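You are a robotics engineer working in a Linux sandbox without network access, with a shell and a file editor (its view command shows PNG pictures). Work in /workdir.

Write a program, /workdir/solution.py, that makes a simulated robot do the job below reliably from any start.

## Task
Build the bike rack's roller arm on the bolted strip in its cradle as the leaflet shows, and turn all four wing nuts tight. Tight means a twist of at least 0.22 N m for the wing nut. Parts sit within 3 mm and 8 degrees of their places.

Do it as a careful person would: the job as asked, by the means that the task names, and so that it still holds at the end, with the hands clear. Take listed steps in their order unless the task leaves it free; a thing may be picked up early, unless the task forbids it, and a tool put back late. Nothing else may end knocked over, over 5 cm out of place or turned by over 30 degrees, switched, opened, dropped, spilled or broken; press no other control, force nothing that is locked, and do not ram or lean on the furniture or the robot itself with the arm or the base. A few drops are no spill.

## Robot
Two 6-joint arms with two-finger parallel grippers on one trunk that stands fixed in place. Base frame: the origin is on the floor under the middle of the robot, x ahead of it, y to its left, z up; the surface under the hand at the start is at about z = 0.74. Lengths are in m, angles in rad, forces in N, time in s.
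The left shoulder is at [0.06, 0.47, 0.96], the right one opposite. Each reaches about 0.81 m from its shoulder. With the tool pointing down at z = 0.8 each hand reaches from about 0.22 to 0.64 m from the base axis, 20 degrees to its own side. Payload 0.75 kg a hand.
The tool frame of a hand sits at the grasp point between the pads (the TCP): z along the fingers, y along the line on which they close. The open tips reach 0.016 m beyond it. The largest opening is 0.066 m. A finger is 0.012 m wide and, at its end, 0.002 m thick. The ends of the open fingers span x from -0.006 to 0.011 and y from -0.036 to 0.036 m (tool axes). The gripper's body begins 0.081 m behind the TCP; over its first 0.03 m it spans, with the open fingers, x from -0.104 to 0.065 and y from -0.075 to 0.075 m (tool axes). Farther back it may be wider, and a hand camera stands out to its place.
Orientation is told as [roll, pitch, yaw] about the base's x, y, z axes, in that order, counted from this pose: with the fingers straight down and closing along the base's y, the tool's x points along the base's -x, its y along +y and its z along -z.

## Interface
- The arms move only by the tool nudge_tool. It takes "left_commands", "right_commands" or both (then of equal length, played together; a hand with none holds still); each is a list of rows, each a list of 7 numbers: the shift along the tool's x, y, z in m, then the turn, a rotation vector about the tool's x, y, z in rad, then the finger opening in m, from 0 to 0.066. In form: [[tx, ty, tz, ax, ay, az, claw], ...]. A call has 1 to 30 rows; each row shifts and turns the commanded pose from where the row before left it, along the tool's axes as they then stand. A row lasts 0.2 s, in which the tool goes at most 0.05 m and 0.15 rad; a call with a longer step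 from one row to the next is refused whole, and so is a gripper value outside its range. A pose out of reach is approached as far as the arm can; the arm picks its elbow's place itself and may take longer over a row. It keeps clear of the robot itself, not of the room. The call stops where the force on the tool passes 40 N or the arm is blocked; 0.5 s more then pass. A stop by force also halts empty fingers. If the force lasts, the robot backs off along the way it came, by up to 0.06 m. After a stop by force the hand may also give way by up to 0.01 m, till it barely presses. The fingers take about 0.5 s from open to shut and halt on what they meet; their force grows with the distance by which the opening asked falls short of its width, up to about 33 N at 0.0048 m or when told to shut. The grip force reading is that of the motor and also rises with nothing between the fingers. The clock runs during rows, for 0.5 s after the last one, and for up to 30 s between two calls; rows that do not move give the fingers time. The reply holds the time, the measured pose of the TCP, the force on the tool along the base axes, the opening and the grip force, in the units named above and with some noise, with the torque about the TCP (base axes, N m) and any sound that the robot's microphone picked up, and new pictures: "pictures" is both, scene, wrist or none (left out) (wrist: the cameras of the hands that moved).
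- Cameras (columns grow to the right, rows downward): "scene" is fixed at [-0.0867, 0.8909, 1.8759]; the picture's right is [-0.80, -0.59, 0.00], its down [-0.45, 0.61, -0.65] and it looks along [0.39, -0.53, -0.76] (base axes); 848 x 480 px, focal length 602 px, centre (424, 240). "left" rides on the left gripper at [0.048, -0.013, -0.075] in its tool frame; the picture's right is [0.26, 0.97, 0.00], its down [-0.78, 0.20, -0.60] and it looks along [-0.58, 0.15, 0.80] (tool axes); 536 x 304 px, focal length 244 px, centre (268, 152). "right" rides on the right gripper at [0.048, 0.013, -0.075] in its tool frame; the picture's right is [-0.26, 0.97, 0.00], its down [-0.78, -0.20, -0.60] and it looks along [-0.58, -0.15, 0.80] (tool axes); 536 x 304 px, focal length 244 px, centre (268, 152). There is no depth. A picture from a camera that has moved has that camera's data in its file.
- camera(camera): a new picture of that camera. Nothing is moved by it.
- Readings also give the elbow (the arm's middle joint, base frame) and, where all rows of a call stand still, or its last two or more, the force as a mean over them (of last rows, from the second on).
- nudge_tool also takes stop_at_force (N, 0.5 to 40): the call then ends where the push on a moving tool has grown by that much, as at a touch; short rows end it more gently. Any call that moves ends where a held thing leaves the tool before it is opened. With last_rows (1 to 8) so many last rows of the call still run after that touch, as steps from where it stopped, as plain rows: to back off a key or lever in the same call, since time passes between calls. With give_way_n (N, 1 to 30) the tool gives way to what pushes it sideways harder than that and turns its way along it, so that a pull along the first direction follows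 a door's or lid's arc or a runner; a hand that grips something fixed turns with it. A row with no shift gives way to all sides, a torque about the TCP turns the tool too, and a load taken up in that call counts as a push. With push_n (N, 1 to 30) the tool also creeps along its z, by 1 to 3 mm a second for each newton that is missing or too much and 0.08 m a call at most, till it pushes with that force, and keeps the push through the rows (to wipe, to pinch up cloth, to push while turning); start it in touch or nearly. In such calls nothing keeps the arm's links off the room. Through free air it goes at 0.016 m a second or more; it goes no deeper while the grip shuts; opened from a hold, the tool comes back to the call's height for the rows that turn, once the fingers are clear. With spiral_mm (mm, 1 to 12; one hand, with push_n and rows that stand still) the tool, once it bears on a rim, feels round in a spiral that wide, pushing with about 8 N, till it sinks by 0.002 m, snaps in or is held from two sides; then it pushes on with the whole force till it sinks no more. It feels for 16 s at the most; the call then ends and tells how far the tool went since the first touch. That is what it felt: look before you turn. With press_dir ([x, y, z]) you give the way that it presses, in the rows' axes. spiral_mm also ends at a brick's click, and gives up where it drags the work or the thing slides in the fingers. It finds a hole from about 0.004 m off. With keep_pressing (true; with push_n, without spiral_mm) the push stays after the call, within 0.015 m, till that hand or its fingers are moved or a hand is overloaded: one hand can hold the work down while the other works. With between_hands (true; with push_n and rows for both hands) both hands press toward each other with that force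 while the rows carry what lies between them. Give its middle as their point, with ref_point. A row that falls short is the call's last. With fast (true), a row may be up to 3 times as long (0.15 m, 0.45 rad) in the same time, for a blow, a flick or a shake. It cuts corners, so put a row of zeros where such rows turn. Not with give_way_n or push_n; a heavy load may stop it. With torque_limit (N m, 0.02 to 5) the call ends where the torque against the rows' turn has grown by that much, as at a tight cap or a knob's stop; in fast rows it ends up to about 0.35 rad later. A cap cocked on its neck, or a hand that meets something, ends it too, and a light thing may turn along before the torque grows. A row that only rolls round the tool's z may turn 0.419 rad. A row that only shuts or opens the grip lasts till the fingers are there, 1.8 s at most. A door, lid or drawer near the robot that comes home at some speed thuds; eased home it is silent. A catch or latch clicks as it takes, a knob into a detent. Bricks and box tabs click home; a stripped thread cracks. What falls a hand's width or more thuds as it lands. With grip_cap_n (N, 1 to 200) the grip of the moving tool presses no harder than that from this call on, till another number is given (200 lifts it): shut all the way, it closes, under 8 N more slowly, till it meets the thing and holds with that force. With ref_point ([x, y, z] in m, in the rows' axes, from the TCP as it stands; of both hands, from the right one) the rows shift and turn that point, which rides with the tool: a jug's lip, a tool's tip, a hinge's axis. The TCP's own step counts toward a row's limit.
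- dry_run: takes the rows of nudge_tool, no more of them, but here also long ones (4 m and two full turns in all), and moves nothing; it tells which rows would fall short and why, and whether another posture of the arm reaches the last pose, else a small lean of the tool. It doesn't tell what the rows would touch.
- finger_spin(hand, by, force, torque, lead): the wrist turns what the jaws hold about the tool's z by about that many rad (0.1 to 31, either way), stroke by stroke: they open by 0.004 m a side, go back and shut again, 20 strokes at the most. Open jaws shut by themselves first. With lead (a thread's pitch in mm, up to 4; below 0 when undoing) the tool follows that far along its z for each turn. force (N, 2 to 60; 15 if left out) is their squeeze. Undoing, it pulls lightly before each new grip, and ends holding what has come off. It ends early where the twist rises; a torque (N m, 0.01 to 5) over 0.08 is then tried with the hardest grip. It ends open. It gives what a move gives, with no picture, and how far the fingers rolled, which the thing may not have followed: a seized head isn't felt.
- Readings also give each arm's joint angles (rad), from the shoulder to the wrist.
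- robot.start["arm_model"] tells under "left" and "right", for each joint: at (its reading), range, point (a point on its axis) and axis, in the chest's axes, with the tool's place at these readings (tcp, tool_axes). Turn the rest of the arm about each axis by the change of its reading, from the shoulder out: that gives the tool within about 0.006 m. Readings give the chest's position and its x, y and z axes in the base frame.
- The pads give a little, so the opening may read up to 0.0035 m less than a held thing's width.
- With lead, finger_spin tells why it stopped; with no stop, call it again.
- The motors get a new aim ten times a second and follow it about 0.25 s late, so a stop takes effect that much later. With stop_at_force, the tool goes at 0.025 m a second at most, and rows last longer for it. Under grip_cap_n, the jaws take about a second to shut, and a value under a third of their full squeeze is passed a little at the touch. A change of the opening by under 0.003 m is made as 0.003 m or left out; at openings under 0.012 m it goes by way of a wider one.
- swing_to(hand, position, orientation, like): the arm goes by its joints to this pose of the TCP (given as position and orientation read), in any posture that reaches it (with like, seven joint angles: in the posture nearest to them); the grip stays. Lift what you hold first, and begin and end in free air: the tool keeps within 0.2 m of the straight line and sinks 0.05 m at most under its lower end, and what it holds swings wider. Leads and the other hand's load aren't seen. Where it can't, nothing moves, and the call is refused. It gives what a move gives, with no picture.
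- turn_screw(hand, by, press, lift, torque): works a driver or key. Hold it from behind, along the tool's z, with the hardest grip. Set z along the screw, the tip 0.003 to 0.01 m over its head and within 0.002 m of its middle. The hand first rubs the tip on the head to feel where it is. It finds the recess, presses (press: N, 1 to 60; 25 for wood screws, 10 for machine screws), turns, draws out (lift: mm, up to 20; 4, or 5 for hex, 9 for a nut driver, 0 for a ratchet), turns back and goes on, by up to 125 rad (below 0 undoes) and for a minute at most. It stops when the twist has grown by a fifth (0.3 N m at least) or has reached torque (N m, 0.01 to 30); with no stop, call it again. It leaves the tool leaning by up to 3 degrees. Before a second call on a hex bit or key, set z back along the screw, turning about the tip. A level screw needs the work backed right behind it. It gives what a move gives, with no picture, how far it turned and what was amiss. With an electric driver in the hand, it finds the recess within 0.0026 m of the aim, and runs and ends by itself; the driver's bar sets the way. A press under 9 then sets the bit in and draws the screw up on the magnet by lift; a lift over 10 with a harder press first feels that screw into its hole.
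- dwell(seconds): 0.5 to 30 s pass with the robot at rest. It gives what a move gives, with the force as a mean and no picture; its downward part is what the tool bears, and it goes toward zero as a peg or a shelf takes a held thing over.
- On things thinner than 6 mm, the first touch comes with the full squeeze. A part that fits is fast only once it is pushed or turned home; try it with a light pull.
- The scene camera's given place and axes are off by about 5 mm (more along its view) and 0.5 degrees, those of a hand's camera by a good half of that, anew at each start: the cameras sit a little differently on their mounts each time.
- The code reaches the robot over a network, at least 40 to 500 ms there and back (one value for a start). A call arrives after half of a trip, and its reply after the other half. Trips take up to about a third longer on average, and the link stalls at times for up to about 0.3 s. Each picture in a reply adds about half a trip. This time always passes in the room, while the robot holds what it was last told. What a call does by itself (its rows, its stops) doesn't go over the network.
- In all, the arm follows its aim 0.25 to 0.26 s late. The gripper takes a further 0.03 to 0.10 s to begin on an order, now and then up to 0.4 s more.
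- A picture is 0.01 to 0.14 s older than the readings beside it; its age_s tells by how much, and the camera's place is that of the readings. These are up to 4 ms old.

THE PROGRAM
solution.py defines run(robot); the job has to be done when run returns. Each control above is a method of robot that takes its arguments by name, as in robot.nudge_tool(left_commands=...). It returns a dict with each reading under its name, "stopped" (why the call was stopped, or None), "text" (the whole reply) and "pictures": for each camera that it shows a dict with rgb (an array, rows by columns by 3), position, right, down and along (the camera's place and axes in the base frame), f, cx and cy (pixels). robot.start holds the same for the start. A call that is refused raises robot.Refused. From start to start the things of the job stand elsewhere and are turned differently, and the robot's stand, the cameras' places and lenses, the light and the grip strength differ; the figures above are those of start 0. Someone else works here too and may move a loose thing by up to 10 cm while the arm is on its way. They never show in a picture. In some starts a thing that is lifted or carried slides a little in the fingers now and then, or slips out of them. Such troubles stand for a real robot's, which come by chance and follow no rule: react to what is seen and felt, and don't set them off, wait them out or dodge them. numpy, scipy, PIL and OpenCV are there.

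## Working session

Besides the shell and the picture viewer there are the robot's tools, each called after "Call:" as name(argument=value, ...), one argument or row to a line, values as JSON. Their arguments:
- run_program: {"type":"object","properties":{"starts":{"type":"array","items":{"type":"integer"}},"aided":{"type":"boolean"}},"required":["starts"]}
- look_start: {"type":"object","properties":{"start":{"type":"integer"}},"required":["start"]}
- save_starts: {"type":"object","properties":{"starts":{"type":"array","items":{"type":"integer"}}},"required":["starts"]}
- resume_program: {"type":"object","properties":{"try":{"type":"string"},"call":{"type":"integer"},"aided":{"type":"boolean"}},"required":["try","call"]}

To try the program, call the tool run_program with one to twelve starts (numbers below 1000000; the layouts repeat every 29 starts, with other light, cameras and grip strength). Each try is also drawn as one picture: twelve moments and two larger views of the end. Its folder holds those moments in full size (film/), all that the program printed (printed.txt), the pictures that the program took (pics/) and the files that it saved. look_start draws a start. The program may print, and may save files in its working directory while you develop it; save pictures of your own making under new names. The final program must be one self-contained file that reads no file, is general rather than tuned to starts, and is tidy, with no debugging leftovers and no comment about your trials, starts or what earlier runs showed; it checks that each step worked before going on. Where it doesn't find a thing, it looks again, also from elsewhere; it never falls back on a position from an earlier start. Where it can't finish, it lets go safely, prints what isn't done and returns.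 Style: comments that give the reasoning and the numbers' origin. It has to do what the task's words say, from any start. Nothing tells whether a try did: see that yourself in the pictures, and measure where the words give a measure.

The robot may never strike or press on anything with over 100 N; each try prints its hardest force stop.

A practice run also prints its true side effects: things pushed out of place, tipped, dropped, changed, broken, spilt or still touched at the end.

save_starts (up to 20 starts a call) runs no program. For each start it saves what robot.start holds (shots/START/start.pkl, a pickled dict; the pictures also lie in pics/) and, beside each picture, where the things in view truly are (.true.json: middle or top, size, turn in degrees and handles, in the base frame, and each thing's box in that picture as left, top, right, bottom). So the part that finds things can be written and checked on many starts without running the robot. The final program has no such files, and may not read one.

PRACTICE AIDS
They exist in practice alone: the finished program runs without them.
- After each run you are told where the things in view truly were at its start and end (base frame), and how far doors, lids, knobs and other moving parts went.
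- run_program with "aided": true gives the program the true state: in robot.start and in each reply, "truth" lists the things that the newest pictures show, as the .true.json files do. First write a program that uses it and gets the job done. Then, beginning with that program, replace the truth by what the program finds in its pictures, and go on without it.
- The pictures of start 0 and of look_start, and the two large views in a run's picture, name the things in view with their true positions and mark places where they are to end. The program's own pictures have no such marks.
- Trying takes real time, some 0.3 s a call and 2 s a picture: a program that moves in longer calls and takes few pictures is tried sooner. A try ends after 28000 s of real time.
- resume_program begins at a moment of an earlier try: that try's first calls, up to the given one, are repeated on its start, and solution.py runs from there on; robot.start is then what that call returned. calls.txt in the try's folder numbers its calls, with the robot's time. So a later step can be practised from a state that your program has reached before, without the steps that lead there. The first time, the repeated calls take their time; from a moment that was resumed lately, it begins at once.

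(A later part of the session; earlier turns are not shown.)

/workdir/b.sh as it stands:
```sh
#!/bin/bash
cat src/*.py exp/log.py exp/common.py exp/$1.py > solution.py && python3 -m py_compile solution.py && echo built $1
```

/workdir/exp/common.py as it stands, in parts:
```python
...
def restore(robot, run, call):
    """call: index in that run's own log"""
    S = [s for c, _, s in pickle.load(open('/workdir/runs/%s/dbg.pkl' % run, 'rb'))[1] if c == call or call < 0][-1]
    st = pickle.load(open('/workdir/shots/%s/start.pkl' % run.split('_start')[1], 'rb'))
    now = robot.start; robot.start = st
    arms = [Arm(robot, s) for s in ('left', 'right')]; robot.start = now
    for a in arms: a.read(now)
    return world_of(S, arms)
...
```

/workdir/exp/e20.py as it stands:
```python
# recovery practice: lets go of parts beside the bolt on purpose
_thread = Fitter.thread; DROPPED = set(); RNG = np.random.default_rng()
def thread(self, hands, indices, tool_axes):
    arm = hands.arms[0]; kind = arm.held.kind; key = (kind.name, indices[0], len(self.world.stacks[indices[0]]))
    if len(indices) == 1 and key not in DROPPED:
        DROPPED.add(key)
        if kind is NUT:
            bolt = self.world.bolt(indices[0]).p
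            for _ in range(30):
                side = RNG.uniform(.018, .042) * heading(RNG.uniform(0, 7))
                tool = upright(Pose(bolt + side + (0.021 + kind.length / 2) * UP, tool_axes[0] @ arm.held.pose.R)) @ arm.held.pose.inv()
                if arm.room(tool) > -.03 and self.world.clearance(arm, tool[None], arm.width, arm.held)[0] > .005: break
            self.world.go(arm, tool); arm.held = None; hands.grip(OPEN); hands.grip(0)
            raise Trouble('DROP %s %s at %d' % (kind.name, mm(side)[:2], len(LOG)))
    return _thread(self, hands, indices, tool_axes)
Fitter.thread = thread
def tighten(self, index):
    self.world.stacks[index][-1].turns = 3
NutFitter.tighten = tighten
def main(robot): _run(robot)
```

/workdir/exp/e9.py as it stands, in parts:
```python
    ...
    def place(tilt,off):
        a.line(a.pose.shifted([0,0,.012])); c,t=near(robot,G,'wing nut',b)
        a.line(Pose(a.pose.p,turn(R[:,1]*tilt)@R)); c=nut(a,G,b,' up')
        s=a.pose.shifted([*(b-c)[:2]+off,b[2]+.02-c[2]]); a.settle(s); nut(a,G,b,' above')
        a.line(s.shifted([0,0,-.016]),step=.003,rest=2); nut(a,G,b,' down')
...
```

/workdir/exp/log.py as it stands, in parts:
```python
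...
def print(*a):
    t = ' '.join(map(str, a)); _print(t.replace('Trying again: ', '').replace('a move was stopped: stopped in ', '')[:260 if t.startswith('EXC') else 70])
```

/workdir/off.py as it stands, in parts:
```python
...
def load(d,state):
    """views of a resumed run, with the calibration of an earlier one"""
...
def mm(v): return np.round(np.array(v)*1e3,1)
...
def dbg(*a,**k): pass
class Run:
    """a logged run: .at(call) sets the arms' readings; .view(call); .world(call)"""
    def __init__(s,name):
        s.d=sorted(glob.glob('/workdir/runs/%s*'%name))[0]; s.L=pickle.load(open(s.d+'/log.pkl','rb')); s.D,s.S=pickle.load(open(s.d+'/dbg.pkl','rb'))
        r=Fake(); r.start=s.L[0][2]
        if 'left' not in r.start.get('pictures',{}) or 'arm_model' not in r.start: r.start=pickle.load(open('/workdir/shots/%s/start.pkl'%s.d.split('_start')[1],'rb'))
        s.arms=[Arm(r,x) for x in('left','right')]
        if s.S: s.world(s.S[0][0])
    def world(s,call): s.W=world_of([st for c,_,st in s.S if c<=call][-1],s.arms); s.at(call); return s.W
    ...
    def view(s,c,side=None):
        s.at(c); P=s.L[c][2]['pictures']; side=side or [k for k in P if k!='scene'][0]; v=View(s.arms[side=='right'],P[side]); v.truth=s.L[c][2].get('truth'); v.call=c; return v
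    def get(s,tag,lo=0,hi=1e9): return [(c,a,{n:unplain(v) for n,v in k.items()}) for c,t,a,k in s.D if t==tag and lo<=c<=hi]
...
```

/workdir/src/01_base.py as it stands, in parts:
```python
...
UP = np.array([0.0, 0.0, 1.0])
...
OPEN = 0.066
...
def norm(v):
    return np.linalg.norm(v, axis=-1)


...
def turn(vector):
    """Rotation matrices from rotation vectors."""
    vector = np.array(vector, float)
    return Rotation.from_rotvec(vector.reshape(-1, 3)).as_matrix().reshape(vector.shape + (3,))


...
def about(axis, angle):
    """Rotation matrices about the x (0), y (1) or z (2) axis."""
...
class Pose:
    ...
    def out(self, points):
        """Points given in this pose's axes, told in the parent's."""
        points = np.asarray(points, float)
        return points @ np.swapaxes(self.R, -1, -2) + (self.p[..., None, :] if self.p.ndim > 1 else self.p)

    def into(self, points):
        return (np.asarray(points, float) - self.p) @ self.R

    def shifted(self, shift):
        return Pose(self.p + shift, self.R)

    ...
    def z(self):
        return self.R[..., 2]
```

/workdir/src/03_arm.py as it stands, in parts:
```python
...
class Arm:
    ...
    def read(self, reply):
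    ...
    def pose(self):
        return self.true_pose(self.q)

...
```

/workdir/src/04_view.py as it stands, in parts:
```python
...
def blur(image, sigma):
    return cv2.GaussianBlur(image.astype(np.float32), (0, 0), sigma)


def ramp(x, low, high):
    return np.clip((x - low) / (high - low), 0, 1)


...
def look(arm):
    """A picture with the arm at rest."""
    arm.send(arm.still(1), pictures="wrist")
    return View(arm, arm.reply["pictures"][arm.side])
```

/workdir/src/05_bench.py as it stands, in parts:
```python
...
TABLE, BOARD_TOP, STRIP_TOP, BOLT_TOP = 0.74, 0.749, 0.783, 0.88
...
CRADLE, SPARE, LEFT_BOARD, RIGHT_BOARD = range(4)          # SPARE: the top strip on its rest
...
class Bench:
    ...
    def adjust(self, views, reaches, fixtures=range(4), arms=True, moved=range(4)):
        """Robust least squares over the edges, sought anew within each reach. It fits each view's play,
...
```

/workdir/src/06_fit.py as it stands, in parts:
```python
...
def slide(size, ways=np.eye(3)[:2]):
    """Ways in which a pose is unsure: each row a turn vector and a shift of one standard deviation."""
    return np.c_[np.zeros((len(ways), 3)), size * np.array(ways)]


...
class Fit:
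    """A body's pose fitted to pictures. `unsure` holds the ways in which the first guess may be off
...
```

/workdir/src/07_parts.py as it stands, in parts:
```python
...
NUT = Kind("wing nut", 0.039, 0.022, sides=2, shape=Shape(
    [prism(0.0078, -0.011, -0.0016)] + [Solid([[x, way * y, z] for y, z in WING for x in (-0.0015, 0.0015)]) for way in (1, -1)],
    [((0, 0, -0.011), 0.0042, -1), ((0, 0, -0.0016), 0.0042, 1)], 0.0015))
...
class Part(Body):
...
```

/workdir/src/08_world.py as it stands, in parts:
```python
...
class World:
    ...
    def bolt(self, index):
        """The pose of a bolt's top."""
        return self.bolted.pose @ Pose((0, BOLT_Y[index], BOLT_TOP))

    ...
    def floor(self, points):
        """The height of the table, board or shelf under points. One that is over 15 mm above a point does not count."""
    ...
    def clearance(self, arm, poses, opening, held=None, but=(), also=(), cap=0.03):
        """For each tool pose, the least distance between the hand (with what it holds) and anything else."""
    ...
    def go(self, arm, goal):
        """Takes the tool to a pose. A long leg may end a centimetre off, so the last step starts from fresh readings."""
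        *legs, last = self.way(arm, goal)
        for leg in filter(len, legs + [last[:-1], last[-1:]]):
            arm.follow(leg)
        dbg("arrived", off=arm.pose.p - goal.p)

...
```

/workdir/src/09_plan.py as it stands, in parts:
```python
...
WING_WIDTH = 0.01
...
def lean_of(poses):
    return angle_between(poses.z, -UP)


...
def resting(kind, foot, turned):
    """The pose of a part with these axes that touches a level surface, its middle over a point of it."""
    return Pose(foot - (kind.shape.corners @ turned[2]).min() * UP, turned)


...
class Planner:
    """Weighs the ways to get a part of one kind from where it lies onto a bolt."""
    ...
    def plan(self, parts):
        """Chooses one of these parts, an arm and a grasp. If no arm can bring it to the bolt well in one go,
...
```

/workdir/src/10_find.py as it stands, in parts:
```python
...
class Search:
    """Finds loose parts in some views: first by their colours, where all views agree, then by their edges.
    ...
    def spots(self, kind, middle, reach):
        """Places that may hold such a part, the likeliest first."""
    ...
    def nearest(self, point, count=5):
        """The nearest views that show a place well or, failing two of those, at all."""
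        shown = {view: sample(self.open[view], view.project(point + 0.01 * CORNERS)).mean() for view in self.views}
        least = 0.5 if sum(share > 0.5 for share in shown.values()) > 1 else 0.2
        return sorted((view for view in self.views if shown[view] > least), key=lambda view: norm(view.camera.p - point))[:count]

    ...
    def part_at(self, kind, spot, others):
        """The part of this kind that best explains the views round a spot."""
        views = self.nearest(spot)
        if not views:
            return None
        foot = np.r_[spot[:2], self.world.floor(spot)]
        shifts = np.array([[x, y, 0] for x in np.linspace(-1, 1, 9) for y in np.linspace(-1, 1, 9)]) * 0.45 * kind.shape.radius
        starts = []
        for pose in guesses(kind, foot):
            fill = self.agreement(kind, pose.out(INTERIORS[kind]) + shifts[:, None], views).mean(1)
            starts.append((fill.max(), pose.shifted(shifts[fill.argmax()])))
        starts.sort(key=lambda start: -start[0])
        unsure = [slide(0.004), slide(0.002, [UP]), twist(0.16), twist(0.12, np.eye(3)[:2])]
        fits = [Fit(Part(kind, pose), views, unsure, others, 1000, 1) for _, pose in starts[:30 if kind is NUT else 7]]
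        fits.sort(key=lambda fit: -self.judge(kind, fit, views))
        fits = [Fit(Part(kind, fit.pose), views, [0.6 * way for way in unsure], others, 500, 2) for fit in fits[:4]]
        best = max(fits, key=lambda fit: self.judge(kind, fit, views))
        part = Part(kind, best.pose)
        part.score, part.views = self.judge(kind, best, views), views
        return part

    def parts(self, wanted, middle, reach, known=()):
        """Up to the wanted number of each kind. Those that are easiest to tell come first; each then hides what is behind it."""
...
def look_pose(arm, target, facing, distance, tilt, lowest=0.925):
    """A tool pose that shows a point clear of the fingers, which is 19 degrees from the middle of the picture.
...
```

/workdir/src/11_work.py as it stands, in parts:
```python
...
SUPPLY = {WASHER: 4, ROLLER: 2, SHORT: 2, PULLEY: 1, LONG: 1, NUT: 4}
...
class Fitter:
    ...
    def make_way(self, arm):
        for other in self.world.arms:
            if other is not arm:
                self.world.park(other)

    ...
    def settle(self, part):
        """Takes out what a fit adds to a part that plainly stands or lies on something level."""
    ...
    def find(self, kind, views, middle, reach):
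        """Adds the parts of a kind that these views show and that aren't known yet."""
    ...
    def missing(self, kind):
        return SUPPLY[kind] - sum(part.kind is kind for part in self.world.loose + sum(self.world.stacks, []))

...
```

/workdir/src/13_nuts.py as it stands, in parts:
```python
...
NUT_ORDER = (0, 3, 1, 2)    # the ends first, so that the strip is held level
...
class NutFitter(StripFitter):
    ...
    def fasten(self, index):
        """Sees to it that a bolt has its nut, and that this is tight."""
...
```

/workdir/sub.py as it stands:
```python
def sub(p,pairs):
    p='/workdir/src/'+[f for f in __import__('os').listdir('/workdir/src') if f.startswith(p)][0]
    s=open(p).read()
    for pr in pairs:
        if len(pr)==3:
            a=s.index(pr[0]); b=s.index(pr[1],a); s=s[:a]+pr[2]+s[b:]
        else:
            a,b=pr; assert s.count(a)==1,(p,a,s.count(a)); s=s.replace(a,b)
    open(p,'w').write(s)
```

```bash
cd /workdir; cat > t98.py <<'E'
# offline: the search round a bolt after a drop, against the truth
from off import *
import sys
C=[('033_start29',756,3,(-8,-262,879)),('033_start29',847,1,(-14,15,880)),('033_start32',722,3,(-12,-215,879)),('033_start33',523,0,(-10,211,880)),('033_start33',678,3,(-34,-260,771)),
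('033_start36',915,1,(7,-22,880)),('033_start37',585,0,(12,205,879)),('033_start37',1099,1,(-3,-20,880)),('033_start39',811,3,(10,-234,879)),('033_start39',1178,2,(-9,-49,880)),('031_start27',753,3,(6,-213,881)),
('033_start32',535,0,(53,158,751)),('033_start32',838,1,(90,-58,748)),('033_start33',820,1,(53,-3,751)),('033_start37',765,3,(9,-313,754)),('033_start39',610,0,(41,254,753)),('033_start32',483,0,(107,234,748)),('033_start36',568,0,(140,278,751)),('033_start29',551,0,(166,152,748))]
def setup(k):
    run,c0,idx,loc=C[k]
    R=Run(run); W=R.world(c0); W.loose=[]
    nxt=[c for c,t,a,kk in R.D if c>c0 and t=='move']+[c0+30]
    calls=[i for i in range(c0,min(nxt[0],c0+30)) if R.L[i][2].get('pictures')][:6]
    V=[R.view(i) for i in calls]; W.bench.adjust(V,(4,2),(CRADLE,LEFT_BOARD,RIGHT_BOARD),arms=False,moved=())
    return R,W,V,W.cradle.pose.out(np.array(loc)/1e3),idx
if __name__=='__main__':
  for k in map(int,sys.argv[1:]):
    R,W,V,at,idx=setup(k); raised=at[2]>.765
    S=Search(W,V,raised); sp=S.spots(NUT,W.bolt(idx).p,(.15,.15))
    print(k,C[k][3],'views',len(V),'spots',[np.round(mm(s-at)[:2]).astype(int).tolist() for s in sp[:5]],end=' | ')
    for s in [at]+list(sp[:2]):
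        p=S.part_at(NUT,s,[])
        if p: f=Fit(p,p.views,[slide(.0003)],sum(W.stacks,[])+[W.top_strip,W.bolted],10,1); print(np.round(mm(p.pose.p-at)).astype(int),'t%d'%np.degrees(np.arccos(p.pose.z[2])),'n%d s%.2f e%.2f'%(len(p.views),p.score,f.share),end=';')
    print(flush=True)
E
python3 - <<'E'
from sub import sub
sub('11',[("""        if max(scores) > search.least:
            part.pose""","""        if max(scores) > 0.3:
            part.pose"""),("        return max(scores) > search.least\n","        return max(scores) > 0.3\n")])
sub('10',[("""    if kind is NUT:     # upright; on a wing's edge; on the side of its hub and one wing; on both wing tips; with these down over a board's edge
        turns = [*yaws[:6]] + [yaw @ about(1, tilt) @ about(2, roll) for yaw in yaws for tilt, roll in
                               ((0.8, np.pi / 2), (np.pi / 2, -0.33), (np.pi / 2, 0.33), (2.04, 0), (2.4, 0))]
""","""    if kind is NUT:
        # Upright or on its head; on a wing's edge; on the side of its hub and one wing; on its hub and both wing tips, also over an edge.
        turns = [yaw @ about(1, tilt) for yaw in yaws[:6] for tilt in (0, np.pi)]
        turns += [yaw @ about(1, tilt) @ about(2, roll) for yaw in yaws for tilt, roll in
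                  ((0.8, np.pi / 2), (np.pi / 2, -0.33), (np.pi / 2, 0.33), (2.04, 0), (2.4, 0), (2.8, 0))]
""")])
E
cat par.sh; (python3 t98.py 0 1 2 3 4 5 6 7 8 9 > /tmp/a.txt 2>&1 & python3 t98.py 10 11 12 13 14 15 16 17 18 > /tmp/b.txt 2>&1; wait); cat /tmp/a.txt /tmp/b.txt
```

```text
#!/bin/bash
# par.sh script starts... : two processes
export OMP_NUM_THREADS=1 OPENBLAS_NUM_THREADS=1; s=$1; shift; a=(); b=(); i=0
for x in "$@"; do if ((i++%2)); then b+=($x); else a+=($x); fi; done
python3 $s ${a[@]} > /tmp/a.txt 2>&1 & python3 $s ${b[@]} > /tmp/b.txt 2>&1; wait; cat /tmp/a.txt /tmp/b.txt
0 (-8, -262, 879) views 4 spots [[2, -2], [-18, 50]] | [0 2 1] t0 n3 s0.47 e0.65;[ 0  1 -1] t0 n4 s0.49 e0.62;[ -23   52 -112] t118 n1 s0.18 e0.34;
1 (-14, 15, 880) views 5 spots [[-4, 3], [-12, -77]] | [3 2 0] t158 n2 s0.37 e0.48;[ 0  2 -2] t1 n3 s0.47 e0.56;
2 (-12, -215, 879) views 3 spots [[-6, 4], [-14, -28], [42, 12]] | [ 2  2 -1] t0 n2 s0.53 e0.57;[ 2  2 -1] t1 n3 s0.52 e0.55;[ -20  -34 -111] t122 n1 s0.25 e0.27;
3 (-10, 211, 880) views 2 spots [[-12, 1], [40, -119], [-16, 41], [24, 61], [-16, -91]] | [-7  2  0] t0 n2 s0.47 e0.64;[ -23   -2 -113] t151 n2 s0.28 e0.30;[  38 -114 -114] t129 n1 s0.38 e0.00;
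4 (-34, -260, 771) views 3 spots [[4, 9], [4, 165]] | [-1  3  0] t2 n2 s0.75 e0.76;[-2  3  0] t1 n3 s0.70 e0.72;
5 (7, -22, 880) views 5 spots [[-33, 32], [-33, 0], [-33, -28], [3, -4], [-33, 148]] | [ 2 -1 -1] t3 n4 s0.36 e0.48;[ -38   29 -114] t120 n1 s0.31 e0.31;[ -40   -8 -112] t121 n1 s0.29 e0.28;
6 (12, 205, 879) views 2 spots [[-38, -2], [-26, 74], [-2, 2]] | [-7  3  5] t49 n2 s0.22 e0.29;[ -39    0 -111] t79 n1 s0.33 e0.37;[-23  69 -90] t90 n2 s0.22 e0.35;
7 (-3, -20, 880) views 6 spots [[-23, -38], [-23, 34], [1, 6], [-23, -102], [-27, 134]] | [ 1  4 -2] t1 n3 s0.45 e0.51;[ -29  -48 -112] t90 n1 s0.31 e0.30;[ -29   31 -113] t120 n1 s0.27 e0.27;
8 (10, -234, 879) views 1 spots [[4, 2]] | [6 3 0] t1 n1 s0.48 e0.59;[8 9 2] t65 n1 s0.41 e0.44;
9 (-9, -49, 880) views 3 spots [[-20, -23], [-20, -71], [-20, 21], [32, 73], [8, 5]] | [4 2 2] t1 n3 s0.41 e0.45;[ -17  -21 -110] t144 n1 s0.36 e0.35;[ -26  -73 -112] t137 n1 s0.31 e0.31;
10 (6, -213, 881) views 6 spots [[-4, -2], [24, 50], [-32, -38]] | [-6 -1 -2] t0 n5 s0.55 e0.55;[-6 -1 -2] t0 n5 s0.54 e0.55;[ 17  48 -88] t5 n5 s0.22 e0.00;
11 (53, 158, 751) views 5 spots [[49, 81], [-167, 169]] | [55 77 -5] t89 n4 s0.73 e0.73;[-171  164    7] t158 n1 s0.32 e0.48;
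12 (90, -58, 748) views 6 spots [] | [1 1 0] t83 n1 s0.35 e0.60;
13 (53, -3, 751) views 6 spots [] | [ 2 -7  0] t4 n1 s0.00 e0.03;
14 (9, -313, 754) views 3 spots [[4, 1], [68, -47], [60, -19], [92, -79]] | [ 4  4 -4] t168 n2 s0.54 e0.62;[ 5  4 -3] t165 n2 s0.45 e0.51;[ 65 -50   6] t16 n2 s0.14 e0.23;
15 (41, 254, 753) views 3 spots [[5, 1], [37, 105]] | [11  5 -5] t92 n2 s0.29 e0.30;[ 6 -1 -4] t4 n2 s0.35 e0.37;[ 38 100   6] t98 n3 s0.10 e0.15;
16 (107, 234, 748) views 5 spots [[-5, 5], [-233, 93], [-205, 93], [-25, 125]] | [ 1  1 -2] t88 n4 s0.73 e0.74;[ 1  1 -2] t88 n4 s0.73 e0.73;[-225   88   10] t156 n1 s0.32 e0.50;
17 (140, 278, 751) views 5 spots [[6, -5], [-74, 71], [-154, 39]] | [ 6 -3 -2] t6 n3 s0.59 e0.63;[ 6 -3 -2] t6 n3 s0.59 e0.64;[-75  66   8] t98 n4 s0.11 e0.17;
18 (166, 152, 748) views 5 spots [] | [ 0  1 -1] t89 n2 s0.53 e0.57;
```

```bash
cd /workdir; cat > t99.py <<'E'
# planner feasibility behind the built assembly
from off import *
import sys
for name in sys.argv[1:]:
    R=Run(name); c=[c for c,t,_ in R.S if 'wing nut tight' in t[0]][0]; W=R.world(c); W.loose=[]
    print(name,W.cradle.pose.p,'rest',mm(W.cradle.pose.into(W.rest.pose.p)))
    rng=np.random.default_rng(0)
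    for x in (.055,.1,.15):
        row=[]
        for y in (-.26,-.18,-.1,-.03,.04,.12,.2,.28):
            foot=W.cradle.pose.out((x,y,.8)); foot[2]=W.floor(foot*[1,1,0]+.75*UP)
            p=Part(NUT,resting(NUT,foot,about(2,1.2 if x<.06 else rng.uniform(0,6))@(about(1,np.pi/2)@about(2,.33) if x>.06 else np.eye(3)))); W.loose=[p]
            m=Planner(W,NUT,1).plan([p]); row.append('%4.1f%s'%(m.cost,'d' if m.width==0 else 'r' if m.width==WING_WIDTH else ' '))
        print(x,*row,flush=True)
E
./par.sh t99.py 033_start32 033_start33 033_start36 033_start37
```

```text
033_start32 [0.5203 0.0309 0.    ] rest [110.2  33.4   0. ]
0.055 13.6d  inf   inf   inf   inf   inf   inf   5.2r
0.1  5.1r  inf   inf   inf   inf   inf  12.7d  4.9r
0.15  5.1r 13.7d  inf   inf   inf  15.3d  5.7r  5.0r
033_start36 [0.4718 0.0779 0.    ] rest [108.8  24.    0. ]
0.055 13.1d  inf   inf   inf   inf  14.1d 13.8d  4.6r
0.1  4.9r  7.7r  inf   inf   5.7r  5.8r  4.8r  4.5r
0.15  4.7r  5.5r  inf  15.4d  5.3r  5.4r  4.7r  3.6 
033_start33 [0.5153 0.1329 0.    ] rest [102.9 -23.3   0. ]
0.055 14.0d  inf   inf   inf   inf   inf  15.4d  4.9r
0.1  5.5r  inf   inf   inf   inf   inf   5.5r  4.6r
0.15  5.7r  inf   inf   inf   5.5r  5.1r  5.0r  4.7r
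033_start37 [ 0.5212 -0.0645  0.    ] rest [99.2 10.2  0. ]
0.055 13.7d  inf   inf   inf   inf   inf   inf  12.7d
0.1  5.0r 12.5d  inf   inf   inf   inf   inf   5.3r
0.15  4.8r  5.2r 15.6d  inf   inf   inf  15.5d  5.2r
```

```bash
cd /workdir; python3 - <<'E'
from sub import sub
sub('10',[("if part.score > self.least and apart and","if part.score > 0.3 and apart and"),
("        self.least = 0.4 if raised else 0.3         # the score that counts as a find; the shelves' own edges reach 0.35\n",""),
('''"""Adds the bare top of a shelf to what a view shows. On a pale strip, only what differs from it counts."""''','''"""Adds the bare top of a shelf to what a view shows. There, only what differs from the shelf counts."""'''),
("        if shelf in (self.world.bolted, self.world.top_strip):\n","    def agreement",
'''        tints = np.dstack([2 * view.blue, view.light])
        own = blur(tints * face[..., None], 30) / (blur(face, 30)[..., None] + 1e-6)
        self.unlike[view] = np.where(face, ramp(blur(norm(tints - own), 1), 0.15, 0.4), self.unlike[view])

''')])
sub('11',[('''        """Views of points, each with the hand's facing and tilt. Those that the arm can't take safely are left out."""''',"        return views",
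'''        """Views of points, each with the hand's facing and tilt, from this distance or as much farther as is safe."""
        world, views = self.world, []
        self.make_way(arm)
        for point, facing, tilt in sights:
            poses = (look_pose(arm, point, facing, distance + more, tilt, lowest=0.82) for more in np.arange(0, 0.13, 0.03))
            pose = next((pose for pose in poses if pose and world.clearance(arm, pose[None], OPEN)[0] > 0.02), None)
            if pose:
                arm.opening = OPEN
                world.go(arm, pose)
                views.append(look(arm))
'''),
("    def find(self, kind","    def missing",
'''    def find(self, kind, views, middle, reach):
        """Adds the parts of a kind that these views show and that aren't known yet. Every close look that was in vain counts against a place."""
        world = self.world
        if not views or not self.missing(kind):
            return
        world.bench.adjust(views, (4, 2), (CRADLE, LEFT_BOARD, RIGHT_BOARD), arms=False, moved=())
        wanted = dict.fromkeys(SUPPLY, 0) | {kind: self.missing(kind) + 1}
        found = [part for raised in (False, True) for part in Search(world, views, raised).parts(wanted, middle, reach, world.loose)]
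        for part in found:
            part.score -= 0.07 * sum(norm(part.pose.p - place) < 0.015 for place in self.in_vain)
        for part in sorted(found, key=lambda part: -part.score):
            on_bolt = min(norm((part.pose.p - world.bolt(index).p)[:2]) for index in range(4)) < 0.008
            known = any(norm(part.pose.p - other.pose.p) < 0.015 for other in world.loose)
            if part.score > 0.3 and self.missing(kind) and not on_bolt and not known:
                dbg("found", kind.name, at=part.pose, score=part.score)
                world.loose.append(self.settle(part))

'''),
("        self.cradle_lost = False\n\n    def make_way","        self.cradle_lost = False\n        self.in_vain = []       # where a part was expected and not seen\n\n    def make_way"),
("        self.world.loose.remove(part)\n        self.seek_near","        self.world.loose.remove(part)\n        self.in_vain.append(part.pose.p)\n        self.seek_near"),
])
sub('09',[("    if kind is NUT:         # on its foot, if a lean","    else:                   # on its end",
'''    if kind is NUT and turned[2, 2] < -0.8:     # on its head: leaning, so that it falls onto its side
        turned = turn(0.5 * np.sign(turned[2, 0] + 1e-9) * turned[:, 1]) @ turned
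    elif kind is NUT:       # on its foot, if a lean of the hand gets it there
        leaning = about(1, np.linspace(-0.7, 0.7, 9)) @ turned
        turned = leaning[leaning[:, 2, 2].argmax()] if leaning[:, 2, 2].max() > 0.85 else turned
''')])
E
cat > t100.py <<'E'
from off import *
R=Run('033_start37'); W=R.world(766); W.loose=[]
for loc,tilt in (((-.15,.1),3.14),((-.12,-.1),3.14),((.009,-.313),2.9),((.06,.27),3.14)):
  for yaw in (0,.8,1.6):
    foot=W.cradle.pose.out((*loc,TABLE)); p=Part(NUT,resting(NUT,foot,about(2,yaw)@about(1,tilt))); W.loose=[p]
    m=Planner(W,NUT,3).plan([p]); print(loc,yaw,'%.1f'%m.cost,m.width,m.stop and (m.stop.p,np.degrees(np.arccos(m.stop.z[2])).round(),np.degrees(lean_of(m.stop@m.grasp)).round()),m.part and mm(m.grasp.p))
E
python3 t100.py; ./par.sh t98.py 3 5 6 7 9 4
```

```text
(-0.15, 0.1) 0 4.5 0.01 (array([ 0.3621, -0.1659,  0.7522]), np.float64(150.0), np.float64(28.0)) [ -0.  -20.   -7.8]
(-0.15, 0.1) 0.8 4.6 0.01 (array([ 0.3621, -0.1659,  0.7515]), np.float64(140.0), np.float64(28.0)) [  1.7 -19.9  -8. ]
(-0.15, 0.1) 1.6 4.6 0.01 (array([ 0.3621, -0.1659,  0.7515]), np.float64(140.0), np.float64(28.0)) [ 1.7 14.  -9.1]
(-0.12, -0.1) 0 6.5 0.01 (array([0.3591, 0.1841, 0.7579]), np.float64(136.0), np.float64(0.0)) [  3.4  18.6 -10.1]
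(-0.12, -0.1) 0.8 5.8 0.01 (array([0.3591, 0.1841, 0.7585]), np.float64(139.0), np.float64(0.0)) [-1.8 23.5 -4.7]
(-0.12, -0.1) 1.6 11.1 0 (array([ 0.3674, -0.1855,  0.7502]), np.float64(180.0), np.float64(0.0)) [  3.    0.1 -26. ]
(0.009, -0.313) 0 12.9 0 (array([ 0.4928, -0.3774,  0.7503]), np.float64(166.0), np.float64(11.0)) [ -4.9  -5.5 -26.3]
(0.009, -0.313) 0.8 12.8 0 (array([ 0.4928, -0.3774,  0.7503]), np.float64(166.0), np.float64(11.0)) [ -1.5  -2.8 -27.1]
(0.009, -0.313) 1.6 12.5 0 (array([ 0.4928, -0.3774,  0.7503]), np.float64(166.0), np.float64(11.0)) [ -1.1   1.7 -27.3]
(0.06, 0.27) 0 5.2 0.01 (array([0.3591, 0.1841, 0.7544]), np.float64(145.0), np.float64(27.0)) [-0.  17.7 -7.9]
(0.06, 0.27) 0.8 12.8 0 (array([0.5589, 0.2406, 0.7502]), np.float64(180.0), np.float64(23.0)) [ -6.2   6.  -23.7]
(0.06, 0.27) 1.6 12.9 0 (array([0.5789, 0.246 , 0.7502]), np.float64(180.0), np.float64(23.0)) [ -8.6  -0.3 -23.6]
3 (-10, 211, 880) views 2 spots [[40, -119], [-4, 1]] | [-7  2  0] t0 n2 s0.47 e0.64;[  38 -114 -114] t129 n1 s0.38 e0.00;[-7  2  0] t1 n2 s0.25 e0.33;
6 (12, 205, 879) views 2 spots [[-2, 2], [-26, 82]] | [-7  3  5] t49 n2 s0.22 e0.29;[-7  3  5] t49 n2 s0.22 e0.29;[ -26   80 -111] t86 n2 s0.11 e0.30;
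9 (-9, -49, 880) views 3 spots [[32, 73], [8, 5], [32, 37], [-20, 61]] | [4 2 2] t1 n3 s0.41 e0.45;[  40   80 -117] t119 n2 s0.38 e0.00;[4 2 2] t1 n3 s0.40 e0.45;
5 (7, -22, 880) views 5 spots [[3, -4]] | [ 2 -1 -1] t3 n4 s0.36 e0.48;[2 0 2] t40 n2 s0.37 e0.46;
7 (-3, -20, 880) views 6 spots [[1, 6], [29, 38]] | [ 1  4 -2] t1 n3 s0.45 e0.51;[ 1  4 -1] t1 n3 s0.45 e0.51;[  38   36 -110] t80 n3 s0.09 e0.11;
4 (-34, -260, 771) views 3 spots [[4, 5]] | [-1  3  0] t2 n2 s0.74 e0.76;[-3  3  2] t1 n2 s0.69 e0.77;
```

```bash
cd /workdir; python3 - <<'E'
from sub import sub
sub('10',[("        views = self.nearest(spot)\n        if not views:","        views, others = self.nearest(spot), [*others, *self.work]\n        if not views:"),
("        self.open, self.unlike = {}, dict.fromkeys(views, 1)\n","        self.work = [world.top_strip, world.bolted] + sum(world.stacks, [])\n        self.open, self.unlike = {}, dict.fromkeys(views, 1)\n")])
E
./par.sh t98.py 3 5 6 7 9 4 12 15 0 1; ./b.sh e20
```

```text
3 (-10, 211, 880) views 2 spots [[40, -119], [-4, 1]] | [-7  2  0] t0 n2 s0.47 e0.64;[  37 -122 -106] t45 n1 s0.00 e0.00;[-7  2  0] t1 n2 s0.25 e0.33;
6 (12, 205, 879) views 2 spots [[-2, 2], [-26, 82]] | [-7  3  5] t49 n2 s0.22 e0.29;[-7  3  5] t49 n2 s0.22 e0.29;[ -25   78 -115] t82 n2 s0.11 e0.37;
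9 (-9, -49, 880) views 3 spots [[32, 73], [8, 5], [32, 37], [-20, 61]] | [4 2 2] t1 n3 s0.41 e0.45;[  36   73 -106] t45 n2 s0.00 e0.00;[4 2 2] t1 n3 s0.40 e0.45;
12 (90, -58, 748) views 6 spots [] | [ 1  0 -1] t81 n1 s0.36 e0.60;
0 (-8, -262, 879) views 4 spots [[2, -2]] | [0 2 1] t0 n3 s0.47 e0.65;[ 0  1 -1] t0 n4 s0.50 e0.62;
5 (7, -22, 880) views 5 spots [[3, -4]] | [ 2 -1 -1] t3 n4 s0.36 e0.48;[2 0 2] t40 n2 s0.37 e0.46;
7 (-3, -20, 880) views 6 spots [[1, 6], [29, 38]] | [ 1  4 -2] t1 n3 s0.45 e0.51;[ 1  4 -1] t1 n3 s0.45 e0.51;[  42   40 -110] t84 n3 s0.22 e0.35;
4 (-34, -260, 771) views 3 spots [[4, 5]] | [-1  3  0] t2 n2 s0.74 e0.76;[-3  3  2] t1 n2 s0.69 e0.77;
15 (41, 254, 753) views 3 spots [[5, 1], [37, 105]] | [11  5 -5] t92 n2 s0.29 e0.30;[ 6 -1 -4] t4 n2 s0.35 e0.37;[ 38 100   6] t98 n3 s0.10 e0.15;
1 (-14, 15, 880) views 5 spots [[-4, 3], [-8, 35]] | [3 2 0] t158 n2 s0.37 e0.48;[ 0  2 -2] t1 n3 s0.47 e0.56;[ -19   37 -109] t162 n4 s0.20 e0.34;
built e20
```

```bash
cd /workdir; python3 - <<'E'
from sub import sub
sub('10',[("            starts.append((fill.max(), pose.shifted(shifts[fill.argmax()])))\n","            # Standing up is the commonest pose, and the one that shows the least of a nut.\n            starts.append((fill.max() + 0.2 * (pose.z[2] > 0.99), pose.shifted(shifts[fill.argmax()])))\n")])
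E
./par.sh t98.py 3 5; cat exp/e18.py; for s in 32 33 36 37 39; do python3 d.py 033_start$s state | tr ')' '\n' | grep -i "nut" | head -1; done; head -3 runs/033_start37/calls.txt; grep -n "" runs/033_start37/calls.txt | sed -n 540,542p | cut -c1-100
```

```text
3 (-10, 211, 880) views 2 spots [[40, -119], [-4, 1]] | [-7  2  0] t0 n2 s0.47 e0.64;[  37 -124 -109] t0 n1 s0.00 e0.00;[-7  2  0] t0 n2 s0.47 e0.64;
5 (7, -22, 880) views 5 spots [[3, -4]] | [ 2 -1 -1] t3 n4 s0.36 e0.48;[2 0 2] t40 n2 s0.37 e0.46;
def main(robot):
    F=prepare([Arm(robot, s) for s in ('left','right')]); W=F.world
    dbg('state',W,'x'); line=''
    for first in [p for p in W.loose if p.kind is NUT]:
        nut=first; line+=' |'
        for k in range(6):
            P=Planner(W,NUT,1); move=Move(9)
            if k==0 and nut.pose.z[2]<.9: move=min((P.rescue(a,nut,9) for a in W.arms),key=lambda m:m.cost)
            if not move.part: move=P.plan([nut])
            if not move.part: line+=' none'; break
            if not move.stop: line+=' OK'; break
            line+=' %s%d'%('W' if move.width<.02 else 'T',len(LOG))
            dbg("move", NUT.name, 1, move.arm.side, cost=move.cost, at=move.part.pose, stop=move.stop, tool=move.part.pose @ move.grasp)
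            before=[p for p in W.loose if p is not nut]
            try:
                if F.take(move): F.put_down(move.arm,move.stop)
                else: line+='?'
            except Trouble as t:
                line+='!'; dbg('trouble',str(t)); F.recover(move.arm,NUT,1)
            new=[p for p in W.loose if p.kind is NUT and p not in before]
            if not new: line+=' lost'; break
            nut=new[0]
    _print(line)
, (459, ('wing nut tight on bolt 1',
, (473, ('wing nut tight on bolt 1',
, (461, ('wing nut tight on bolt 1',
, (519, ('wing nut tight on bolt 1',
, (560, ('wing nut tight on bolt 1',
1 2.9 s nudge_tool
2 5.5 s nudge_tool
3 8.0 s nudge_tool
540:540 982.5 s nudge_tool
541:541 985.8 s nudge_tool
542:542 986.8 s nudge_tool
```

```bash
cd /workdir; cat >> exp/common.py <<'E'
def resumed(robot, prefix):
    """the world of the original run (prefix*) that this resumed run goes on from"""
    import glob
    for d in sorted(glob.glob('/workdir/runs/%s*' % prefix)):
        times = {int(l.split()[0]): float(l.split()[1]) for l in open(d + '/calls.txt')}
        for c, name, _ in pickle.load(open(d + '/dbg.pkl', 'rb'))[1]:
            if abs(times.get(c, -9) - robot.start['time_s']) < .11: return restore(robot, d.split('/')[-1], c)
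E
sed -e '$d' exp/e20.py > exp/e21.py; cat >> exp/e21.py <<'E'
def main(robot):
    F = NutFitter(resumed(robot, '033'))
    for index in NUT_ORDER:
        dbg('state', F.world, 'wing nut tight'); F.fasten(index)
    print('ALL ON')
E
./b.sh e21
```

```text
built e21
```

Call:
resume_program(
  try="033_start36",
  call=461,
  aided=true,
)

```text
start 36: the program ran to its end; ended at 672 s after 0 calls; force stops 0; side effects: none; picture: runs/034_start36/film.png
truly, at the start (base frame, m): top strip middle [0.579, 0.104, 0.768], turned -89.0 degrees; rack roller middle [0.386, 0.339, 0.77], turned 15.0 degrees; nylon washer middle [0.395, 0.424, 0.759], turned -89.0 degrees; nylon washer middle [0.394, 0.49, 0.759], turned -89.0 degrees; short spacer middle [0.514, 0.422, 0.763], turned -99.0 degrees; rack roller middle [0.578, -0.29, 0.779], turned -90.0 degrees; nylon washer middle [0.438, -0.291, 0.759], turned -90.0 degrees; nylon washer middle [0.438, -0.357, 0.759], turned -90.0 degrees; short spacer middle [0.508, -0.291, 0.763], turned -90.0 degrees; rope pulley middle [0.508, -0.357, 0.764], turned -90.0 degrees; long spacer middle [0.463, 0.5, 0.784], turned 124.0 degrees; wing nut middle [0.276, 0.403, 0.748], turned 39.0 degrees; wing nut middle [0.335, 0.47, 0.757], turned -122.0 degrees; wing nut middle [0.597, -0.357, 0.757], turned -23.0 degrees; wing nut middle [0.326, -0.302, 0.748], turned 75.0 degrees; bolted strip middle [0.47, 0.08, 0.823], turned -90.0 degrees
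truly, at the end (base frame, m): top strip middle [0.47, 0.078, 0.861], turned -90.0 degrees; rack roller middle [0.471, 0.32, 0.818], turned 13.0 degrees; nylon washer middle [0.469, 0.321, 0.85], turned -90.0 degrees; nylon washer middle [0.47, 0.322, 0.785], turned -89.0 degrees; short spacer middle [0.469, 0.009, 0.839], turned 37.0 degrees; rack roller middle [0.47, -0.161, 0.818], turned -94.0 degrees; short spacer middle [0.469, 0.009, 0.797], turned 15.0 degrees; rope pulley middle [0.47, 0.009, 0.818], turned -105.0 degrees; long spacer middle [0.471, 0.079, 0.818], turned 135.0 degrees; wing nut middle [0.276, 0.403, 0.748], turned 39.0 degrees; wing nut middle [0.335, 0.472, 0.757], turned -123.0 degrees; wing nut middle [0.596, -0.358, 0.757], turned -22.0 degrees; wing nut middle [0.323, -0.301, 0.748], turned 72.0 degrees; right peg board middle [0.469, -0.325, 0.752], turned -90.0 degrees; left peg board middle [0.428, 0.458, 0.751], turned -89.0 degrees; bolted strip middle [0.47, 0.079, 0.823], turned -90.0 degrees
EXC FileNotFoundError(2, 'No such file or directory') [('restore', 2801)]
```

Call:
resume_program(
  try="033_start37",
  call=519,
  aided=true,
)

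```text
start 37: the program ran to its end; ended at 880 s after 0 calls; force stops 0; side effects: none; picture: runs/035_start37/film.png
truly, at the start (base frame, m): top strip middle [0.619, -0.059, 0.768], turned -90.0 degrees; rack roller middle [0.604, 0.292, 0.779], turned -87.0 degrees; nylon washer middle [0.464, 0.285, 0.759], turned -87.0 degrees; nylon washer middle [0.461, 0.351, 0.759], turned -87.0 degrees; short spacer middle [0.399, 0.186, 0.754], turned -87.0 degrees; rack roller middle [0.314, -0.419, 0.757], turned 85.0 degrees; nylon washer middle [0.463, -0.427, 0.759], turned -91.0 degrees; nylon washer middle [0.462, -0.493, 0.759], turned -91.0 degrees; short spacer middle [0.631, -0.46, 0.763], turned -145.0 degrees; rope pulley middle [0.524, -0.409, 0.76], turned 87.0 degrees; long spacer middle [0.565, 0.373, 0.784], turned 14.0 degrees; wing nut middle [0.364, 0.269, 0.757], turned -2.0 degrees; wing nut middle [0.389, 0.363, 0.757], turned 51.0 degrees; wing nut middle [0.353, -0.535, 0.747], turned -76.0 degrees; wing nut middle [0.52, -0.512, 0.756], turned -96.0 degrees; bolted strip middle [0.52, -0.07, 0.823], turned -90.0 degrees
truly, at the end (base frame, m): top strip middle [0.52, -0.068, 0.861], turned -90.0 degrees; rack roller middle [0.52, 0.174, 0.818], turned -85.0 degrees; nylon washer middle [0.52, 0.174, 0.85], turned -91.0 degrees; nylon washer middle [0.52, 0.173, 0.785], turned -64.0 degrees; short spacer middle [0.519, -0.138, 0.839], turned -121.0 degrees; short spacer middle [0.521, -0.138, 0.797], turned -23.0 degrees; rope pulley middle [0.521, -0.138, 0.818], turned 70.0 degrees; long spacer middle [0.521, -0.069, 0.818], turned 43.0 degrees; wing nut middle [0.357, 0.269, 0.756], turned 0.0 degrees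; wing nut middle [0.39, 0.365, 0.757], turned 51.0 degrees; wing nut middle [0.352, -0.535, 0.747], turned -70.0 degrees; wing nut middle [0.512, -0.51, 0.756], turned -96.0 degrees; right peg board middle [0.489, -0.458, 0.752], turned -91.0 degrees; left peg board middle [0.497, 0.32, 0.751], turned -87.0 degrees; bolted strip middle [0.521, -0.068, 0.823], turned -90.0 degrees; arm cradle middle [0.52, -0.067, 0.76], turned -90.0 degrees
EXC FileNotFoundError(2, 'No such file or directory') [('restore', 2801)]
```

Call:
resume_program(
  try="033_start39",
  call=560,
  aided=true,
)

```text
start 39: the program ran to its end; ended at 870 s after 0 calls; force stops 0; side effects: none; picture: runs/036_start39/film.png
truly, at the start (base frame, m): top strip middle [0.623, 0.072, 0.768], turned -85.0 degrees; rack roller middle [0.429, 0.317, 0.77], turned -139.0 degrees; nylon washer middle [0.46, 0.387, 0.759], turned -90.0 degrees; short spacer middle [0.414, 0.244, 0.754], turned 116.0 degrees; rack roller middle [0.626, -0.333, 0.779], turned 23.0 degrees; nylon washer middle [0.46, -0.323, 0.759], turned -95.0 degrees; nylon washer middle [0.454, -0.388, 0.759], turned -95.0 degrees; short spacer middle [0.623, -0.413, 0.763], turned -92.0 degrees; rope pulley middle [0.506, -0.428, 0.755], turned -175.0 degrees; long spacer middle [0.618, 0.442, 0.784], turned 168.0 degrees; wing nut middle [0.339, 0.369, 0.748], turned 2.0 degrees; wing nut middle [0.397, 0.406, 0.757], turned 44.0 degrees; wing nut middle [0.392, -0.29, 0.753], turned 104.0 degrees; wing nut middle [0.377, -0.406, 0.757], turned -152.0 degrees; bolted strip middle [0.52, 0.03, 0.823], turned -90.0 degrees; arm cradle middle [0.52, 0.03, 0.76], turned -90.0 degrees
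truly, at the end (base frame, m): top strip middle [0.52, 0.029, 0.861], turned -90.0 degrees; rack roller middle [0.521, 0.271, 0.818], turned -147.0 degrees; short spacer middle [0.521, -0.042, 0.839], turned -46.0 degrees; short spacer middle [0.52, -0.041, 0.797], turned -68.0 degrees; rope pulley middle [0.52, -0.041, 0.818], turned -67.0 degrees; long spacer middle [0.52, 0.03, 0.818], turned 176.0 degrees; wing nut middle [0.339, 0.369, 0.748], turned 2.0 degrees; wing nut middle [0.397, 0.406, 0.757], turned 44.0 degrees; wing nut middle [0.391, -0.291, 0.753], turned 104.0 degrees; wing nut middle [0.377, -0.407, 0.757], turned -153.0 degrees; right peg board middle [0.491, -0.359, 0.752], turned -95.0 degrees; left peg board middle [0.494, 0.42, 0.751], turned -90.0 degrees; bolted strip middle [0.52, 0.029, 0.823], turned -90.0 degrees; strip rest middle [0.623, 0.071, 0.75], turned -85.0 degrees; arm cradle middle [0.52, 0.03, 0.76], turned -90.0 degrees; leaflet middle [0.835, -0.043, 0.873], turned -95.0 degrees
EXC FileNotFoundError(2, 'No such file or directory') [('restore', 2801)]
```

```bash
ls /workdir/runs | tail -4
```

```text
033_start39
034_start36
035_start37
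036_start39
```

```bash
cd /workdir; python3 - <<'E'
s=open('exp/common.py').read()
s=s.replace("st = pickle.load(open('/workdir/shots/%s/start.pkl' % run.split('_start')[1], 'rb'))","st = pickle.load(open('/workdir/runs/%s/log.pkl' % run, 'rb'))[0][2]")
open('exp/common.py','w').write(s)
s=open('off.py').read()
s=s.replace("r.start=pickle.load(open('/workdir/shots/%s/start.pkl'%s.d.split('_start')[1],'rb'))\n        s.arms","r.start=pickle.load(open(sorted(glob.glob('/workdir/runs/*_start%s/log.pkl'%s.d.split('_start')[1]))[0],'rb'))[0][2]\n        s.arms")
open('off.py','w').write(s)
E
./b.sh e21
```

```text
built e21
```

Call:
resume_program(
  try="033_start36",
  call=461,
  aided=true,
)

```text
start 36: the program ran to its end; ended at 2017 s after 651 calls; force stops 0; side effects: none; picture: runs/037_start36/film.png
truly, at the start (base frame, m): top strip middle [0.579, 0.104, 0.768], turned -89.0 degrees; rack roller middle [0.386, 0.339, 0.77], turned 15.0 degrees; nylon washer middle [0.395, 0.424, 0.759], turned -89.0 degrees; nylon washer middle [0.394, 0.49, 0.759], turned -89.0 degrees; short spacer middle [0.514, 0.422, 0.763], turned -99.0 degrees; rack roller middle [0.578, -0.29, 0.779], turned -90.0 degrees; nylon washer middle [0.438, -0.291, 0.759], turned -90.0 degrees; nylon washer middle [0.438, -0.357, 0.759], turned -90.0 degrees; short spacer middle [0.508, -0.291, 0.763], turned -90.0 degrees; rope pulley middle [0.508, -0.357, 0.764], turned -90.0 degrees; long spacer middle [0.463, 0.5, 0.784], turned 124.0 degrees; wing nut middle [0.276, 0.403, 0.748], turned 39.0 degrees; wing nut middle [0.335, 0.47, 0.757], turned -122.0 degrees; wing nut middle [0.597, -0.357, 0.757], turned -23.0 degrees; wing nut middle [0.326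, -0.302, 0.748], turned 75.0 degrees; bolted strip middle [0.47, 0.08, 0.823], turned -90.0 degrees
truly, at the end (base frame, m): top strip middle [0.467, 0.081, 0.861], turned -89.0 degrees; rack roller middle [0.467, 0.32, 0.818], turned 14.0 degrees; short spacer middle [0.469, 0.01, 0.839], turned 38.0 degrees; rack roller middle [0.471, -0.161, 0.818], turned -94.0 degrees; short spacer middle [0.469, 0.009, 0.797], turned 16.0 degrees; rope pulley middle [0.469, 0.01, 0.818], turned -105.0 degrees; long spacer middle [0.467, 0.079, 0.818], turned 136.0 degrees; wing nut middle [0.468, 0.08, 0.887], turned 87.0 degrees; wing nut middle [0.466, 0.321, 0.887], turned 92.0 degrees; wing nut middle [0.468, 0.01, 0.887], turned 112.0 degrees; wing nut middle [0.47, -0.162, 0.887], turned -89.0 degrees; bolted strip middle [0.468, 0.08, 0.823], turned -89.0 degrees; arm cradle middle [0.468, 0.08, 0.76], turned -89.0 degrees; strip rest middle [0.579, 0.104, 0.75], turned -89.0 degrees; leaflet middle [0.772, 0.054, 0.873], turned -79.0 degrees; left peg board middle [0.43, 0.458, 0.751], turned -88.0 degrees
row 3 (right hand): the held thing left the tool; the commanded pose i
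DROP wing nut [-11.1  30.4] at 98.
DROP wing nut [ 7.1 37.8] at 244.
DROP wing nut [ 2.1 30.6] at 391.
DROP wing nut [-39.   -4.7] at 607.
ALL ON
```

Call:
resume_program(
  try="033_start37",
  call=519,
  aided=true,
)

```text
start 37: the program ran to its end; ended at 2876 s after 797 calls; force stops 0; side effects: none; picture: runs/038_start37/film.png
truly, at the start (base frame, m): top strip middle [0.619, -0.059, 0.768], turned -90.0 degrees; rack roller middle [0.604, 0.292, 0.779], turned -87.0 degrees; nylon washer middle [0.464, 0.285, 0.759], turned -87.0 degrees; nylon washer middle [0.461, 0.351, 0.759], turned -87.0 degrees; short spacer middle [0.399, 0.186, 0.754], turned -87.0 degrees; rack roller middle [0.314, -0.419, 0.757], turned 85.0 degrees; nylon washer middle [0.463, -0.427, 0.759], turned -91.0 degrees; nylon washer middle [0.462, -0.493, 0.759], turned -91.0 degrees; short spacer middle [0.631, -0.46, 0.763], turned -145.0 degrees; rope pulley middle [0.524, -0.409, 0.76], turned 87.0 degrees; long spacer middle [0.565, 0.373, 0.784], turned 14.0 degrees; wing nut middle [0.364, 0.269, 0.757], turned -2.0 degrees; wing nut middle [0.389, 0.363, 0.757], turned 51.0 degrees; wing nut middle [0.353, -0.535, 0.747], turned -76.0 degrees; wing nut middle [0.52, -0.512, 0.756], turned -96.0 degrees; bolted strip middle [0.52, -0.07, 0.823], turned -90.0 degrees
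truly, at the end (base frame, m): top strip middle [0.52, -0.067, 0.861], turned -90.0 degrees; rack roller middle [0.519, 0.175, 0.818], turned -85.0 degrees; short spacer middle [0.52, -0.137, 0.839], turned -121.0 degrees; rack roller middle [0.52, -0.31, 0.818], turned -89.0 degrees; short spacer middle [0.521, -0.138, 0.797], turned -23.0 degrees; rope pulley middle [0.521, -0.137, 0.818], turned 70.0 degrees; long spacer middle [0.521, -0.069, 0.818], turned 43.0 degrees; wing nut middle [0.356, 0.269, 0.756], turned 0.0 degrees; wing nut middle [0.52, -0.068, 0.887], turned -23.0 degrees; wing nut middle [0.521, -0.309, 0.887], turned 89.0 degrees; wing nut middle [0.519, 0.174, 0.887], turned 90.0 degrees; right peg board middle [0.49, -0.458, 0.752], turned -91.0 degrees; left peg board middle [0.497, 0.32, 0.751], turned -87.0 degrees
DROP wing nut [-10.6 -34.8] at 78.
DROP wing nut [16.5 13.7] at 176.
the wing nut has slipped out of the right hand.
DROP wing nut [ -1.1 -22.3] at 363.
EXC Trouble('no wing nut could be brought onto bolt 3') [('bring', 2366)]
```

Call:
resume_program(
  try="033_start39",
  call=560,
  aided=true,
)

```text
start 39: the program ran to its end; ended at 2175 s after 504 calls; force stops 0; side effects: none; picture: runs/039_start39/film.png
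truly, at the start (base frame, m): top strip middle [0.623, 0.072, 0.768], turned -85.0 degrees; rack roller middle [0.429, 0.317, 0.77], turned -139.0 degrees; nylon washer middle [0.46, 0.387, 0.759], turned -90.0 degrees; short spacer middle [0.414, 0.244, 0.754], turned 116.0 degrees; rack roller middle [0.626, -0.333, 0.779], turned 23.0 degrees; nylon washer middle [0.46, -0.323, 0.759], turned -95.0 degrees; nylon washer middle [0.454, -0.388, 0.759], turned -95.0 degrees; short spacer middle [0.623, -0.413, 0.763], turned -92.0 degrees; rope pulley middle [0.506, -0.428, 0.755], turned -175.0 degrees; long spacer middle [0.618, 0.442, 0.784], turned 168.0 degrees; wing nut middle [0.339, 0.369, 0.748], turned 2.0 degrees; wing nut middle [0.397, 0.406, 0.757], turned 44.0 degrees; wing nut middle [0.392, -0.29, 0.753], turned 104.0 degrees; wing nut middle [0.377, -0.406, 0.757], turned -152.0 degrees; bolted strip middle [0.52, 0.03, 0.823], turned -90.0 degrees; arm cradle middle [0.52, 0.03, 0.76], turned -90.0 degrees
truly, at the end (base frame, m): top strip middle [0.52, 0.028, 0.861], turned -90.0 degrees; rack roller middle [0.521, 0.271, 0.818], turned -147.0 degrees; short spacer middle [0.521, -0.042, 0.839], turned -46.0 degrees; rack roller middle [0.519, -0.212, 0.818], turned 29.0 degrees; nylon washer middle [0.52, -0.213, 0.85], turned -97.0 degrees; nylon washer middle [0.52, -0.212, 0.785], turned -95.0 degrees; short spacer middle [0.521, -0.041, 0.797], turned -68.0 degrees; rope pulley middle [0.521, -0.041, 0.818], turned -67.0 degrees; long spacer middle [0.52, 0.03, 0.818], turned 176.0 degrees; wing nut middle [0.52, 0.029, 0.887], turned 37.0 degrees; wing nut middle [0.52, 0.271, 0.887], turned 89.0 degrees; wing nut middle [0.52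, -0.041, 0.887], turned -69.0 degrees; wing nut middle [0.52, -0.212, 0.887], turned 90.0 degrees; bolted strip middle [0.52, 0.029, 0.823], turned -90.0 degrees; arm cradle middle [0.52, 0.03, 0.76], turned -90.0 degrees; strip rest middle [0.623, 0.071, 0.75], turned -85.0 degrees
DROP wing nut [-27.4 -16.9] at 52.
DROP wing nut [-36.1   1. ] at 124.
DROP wing nut [-27.5 -13. ] at 241.
the wing nut has slipped out of the right hand.
the fingers closed to 0.0028 m on a wing nut.
DROP wing nut [-20.1  13.7] at 420.
ALL ON
```

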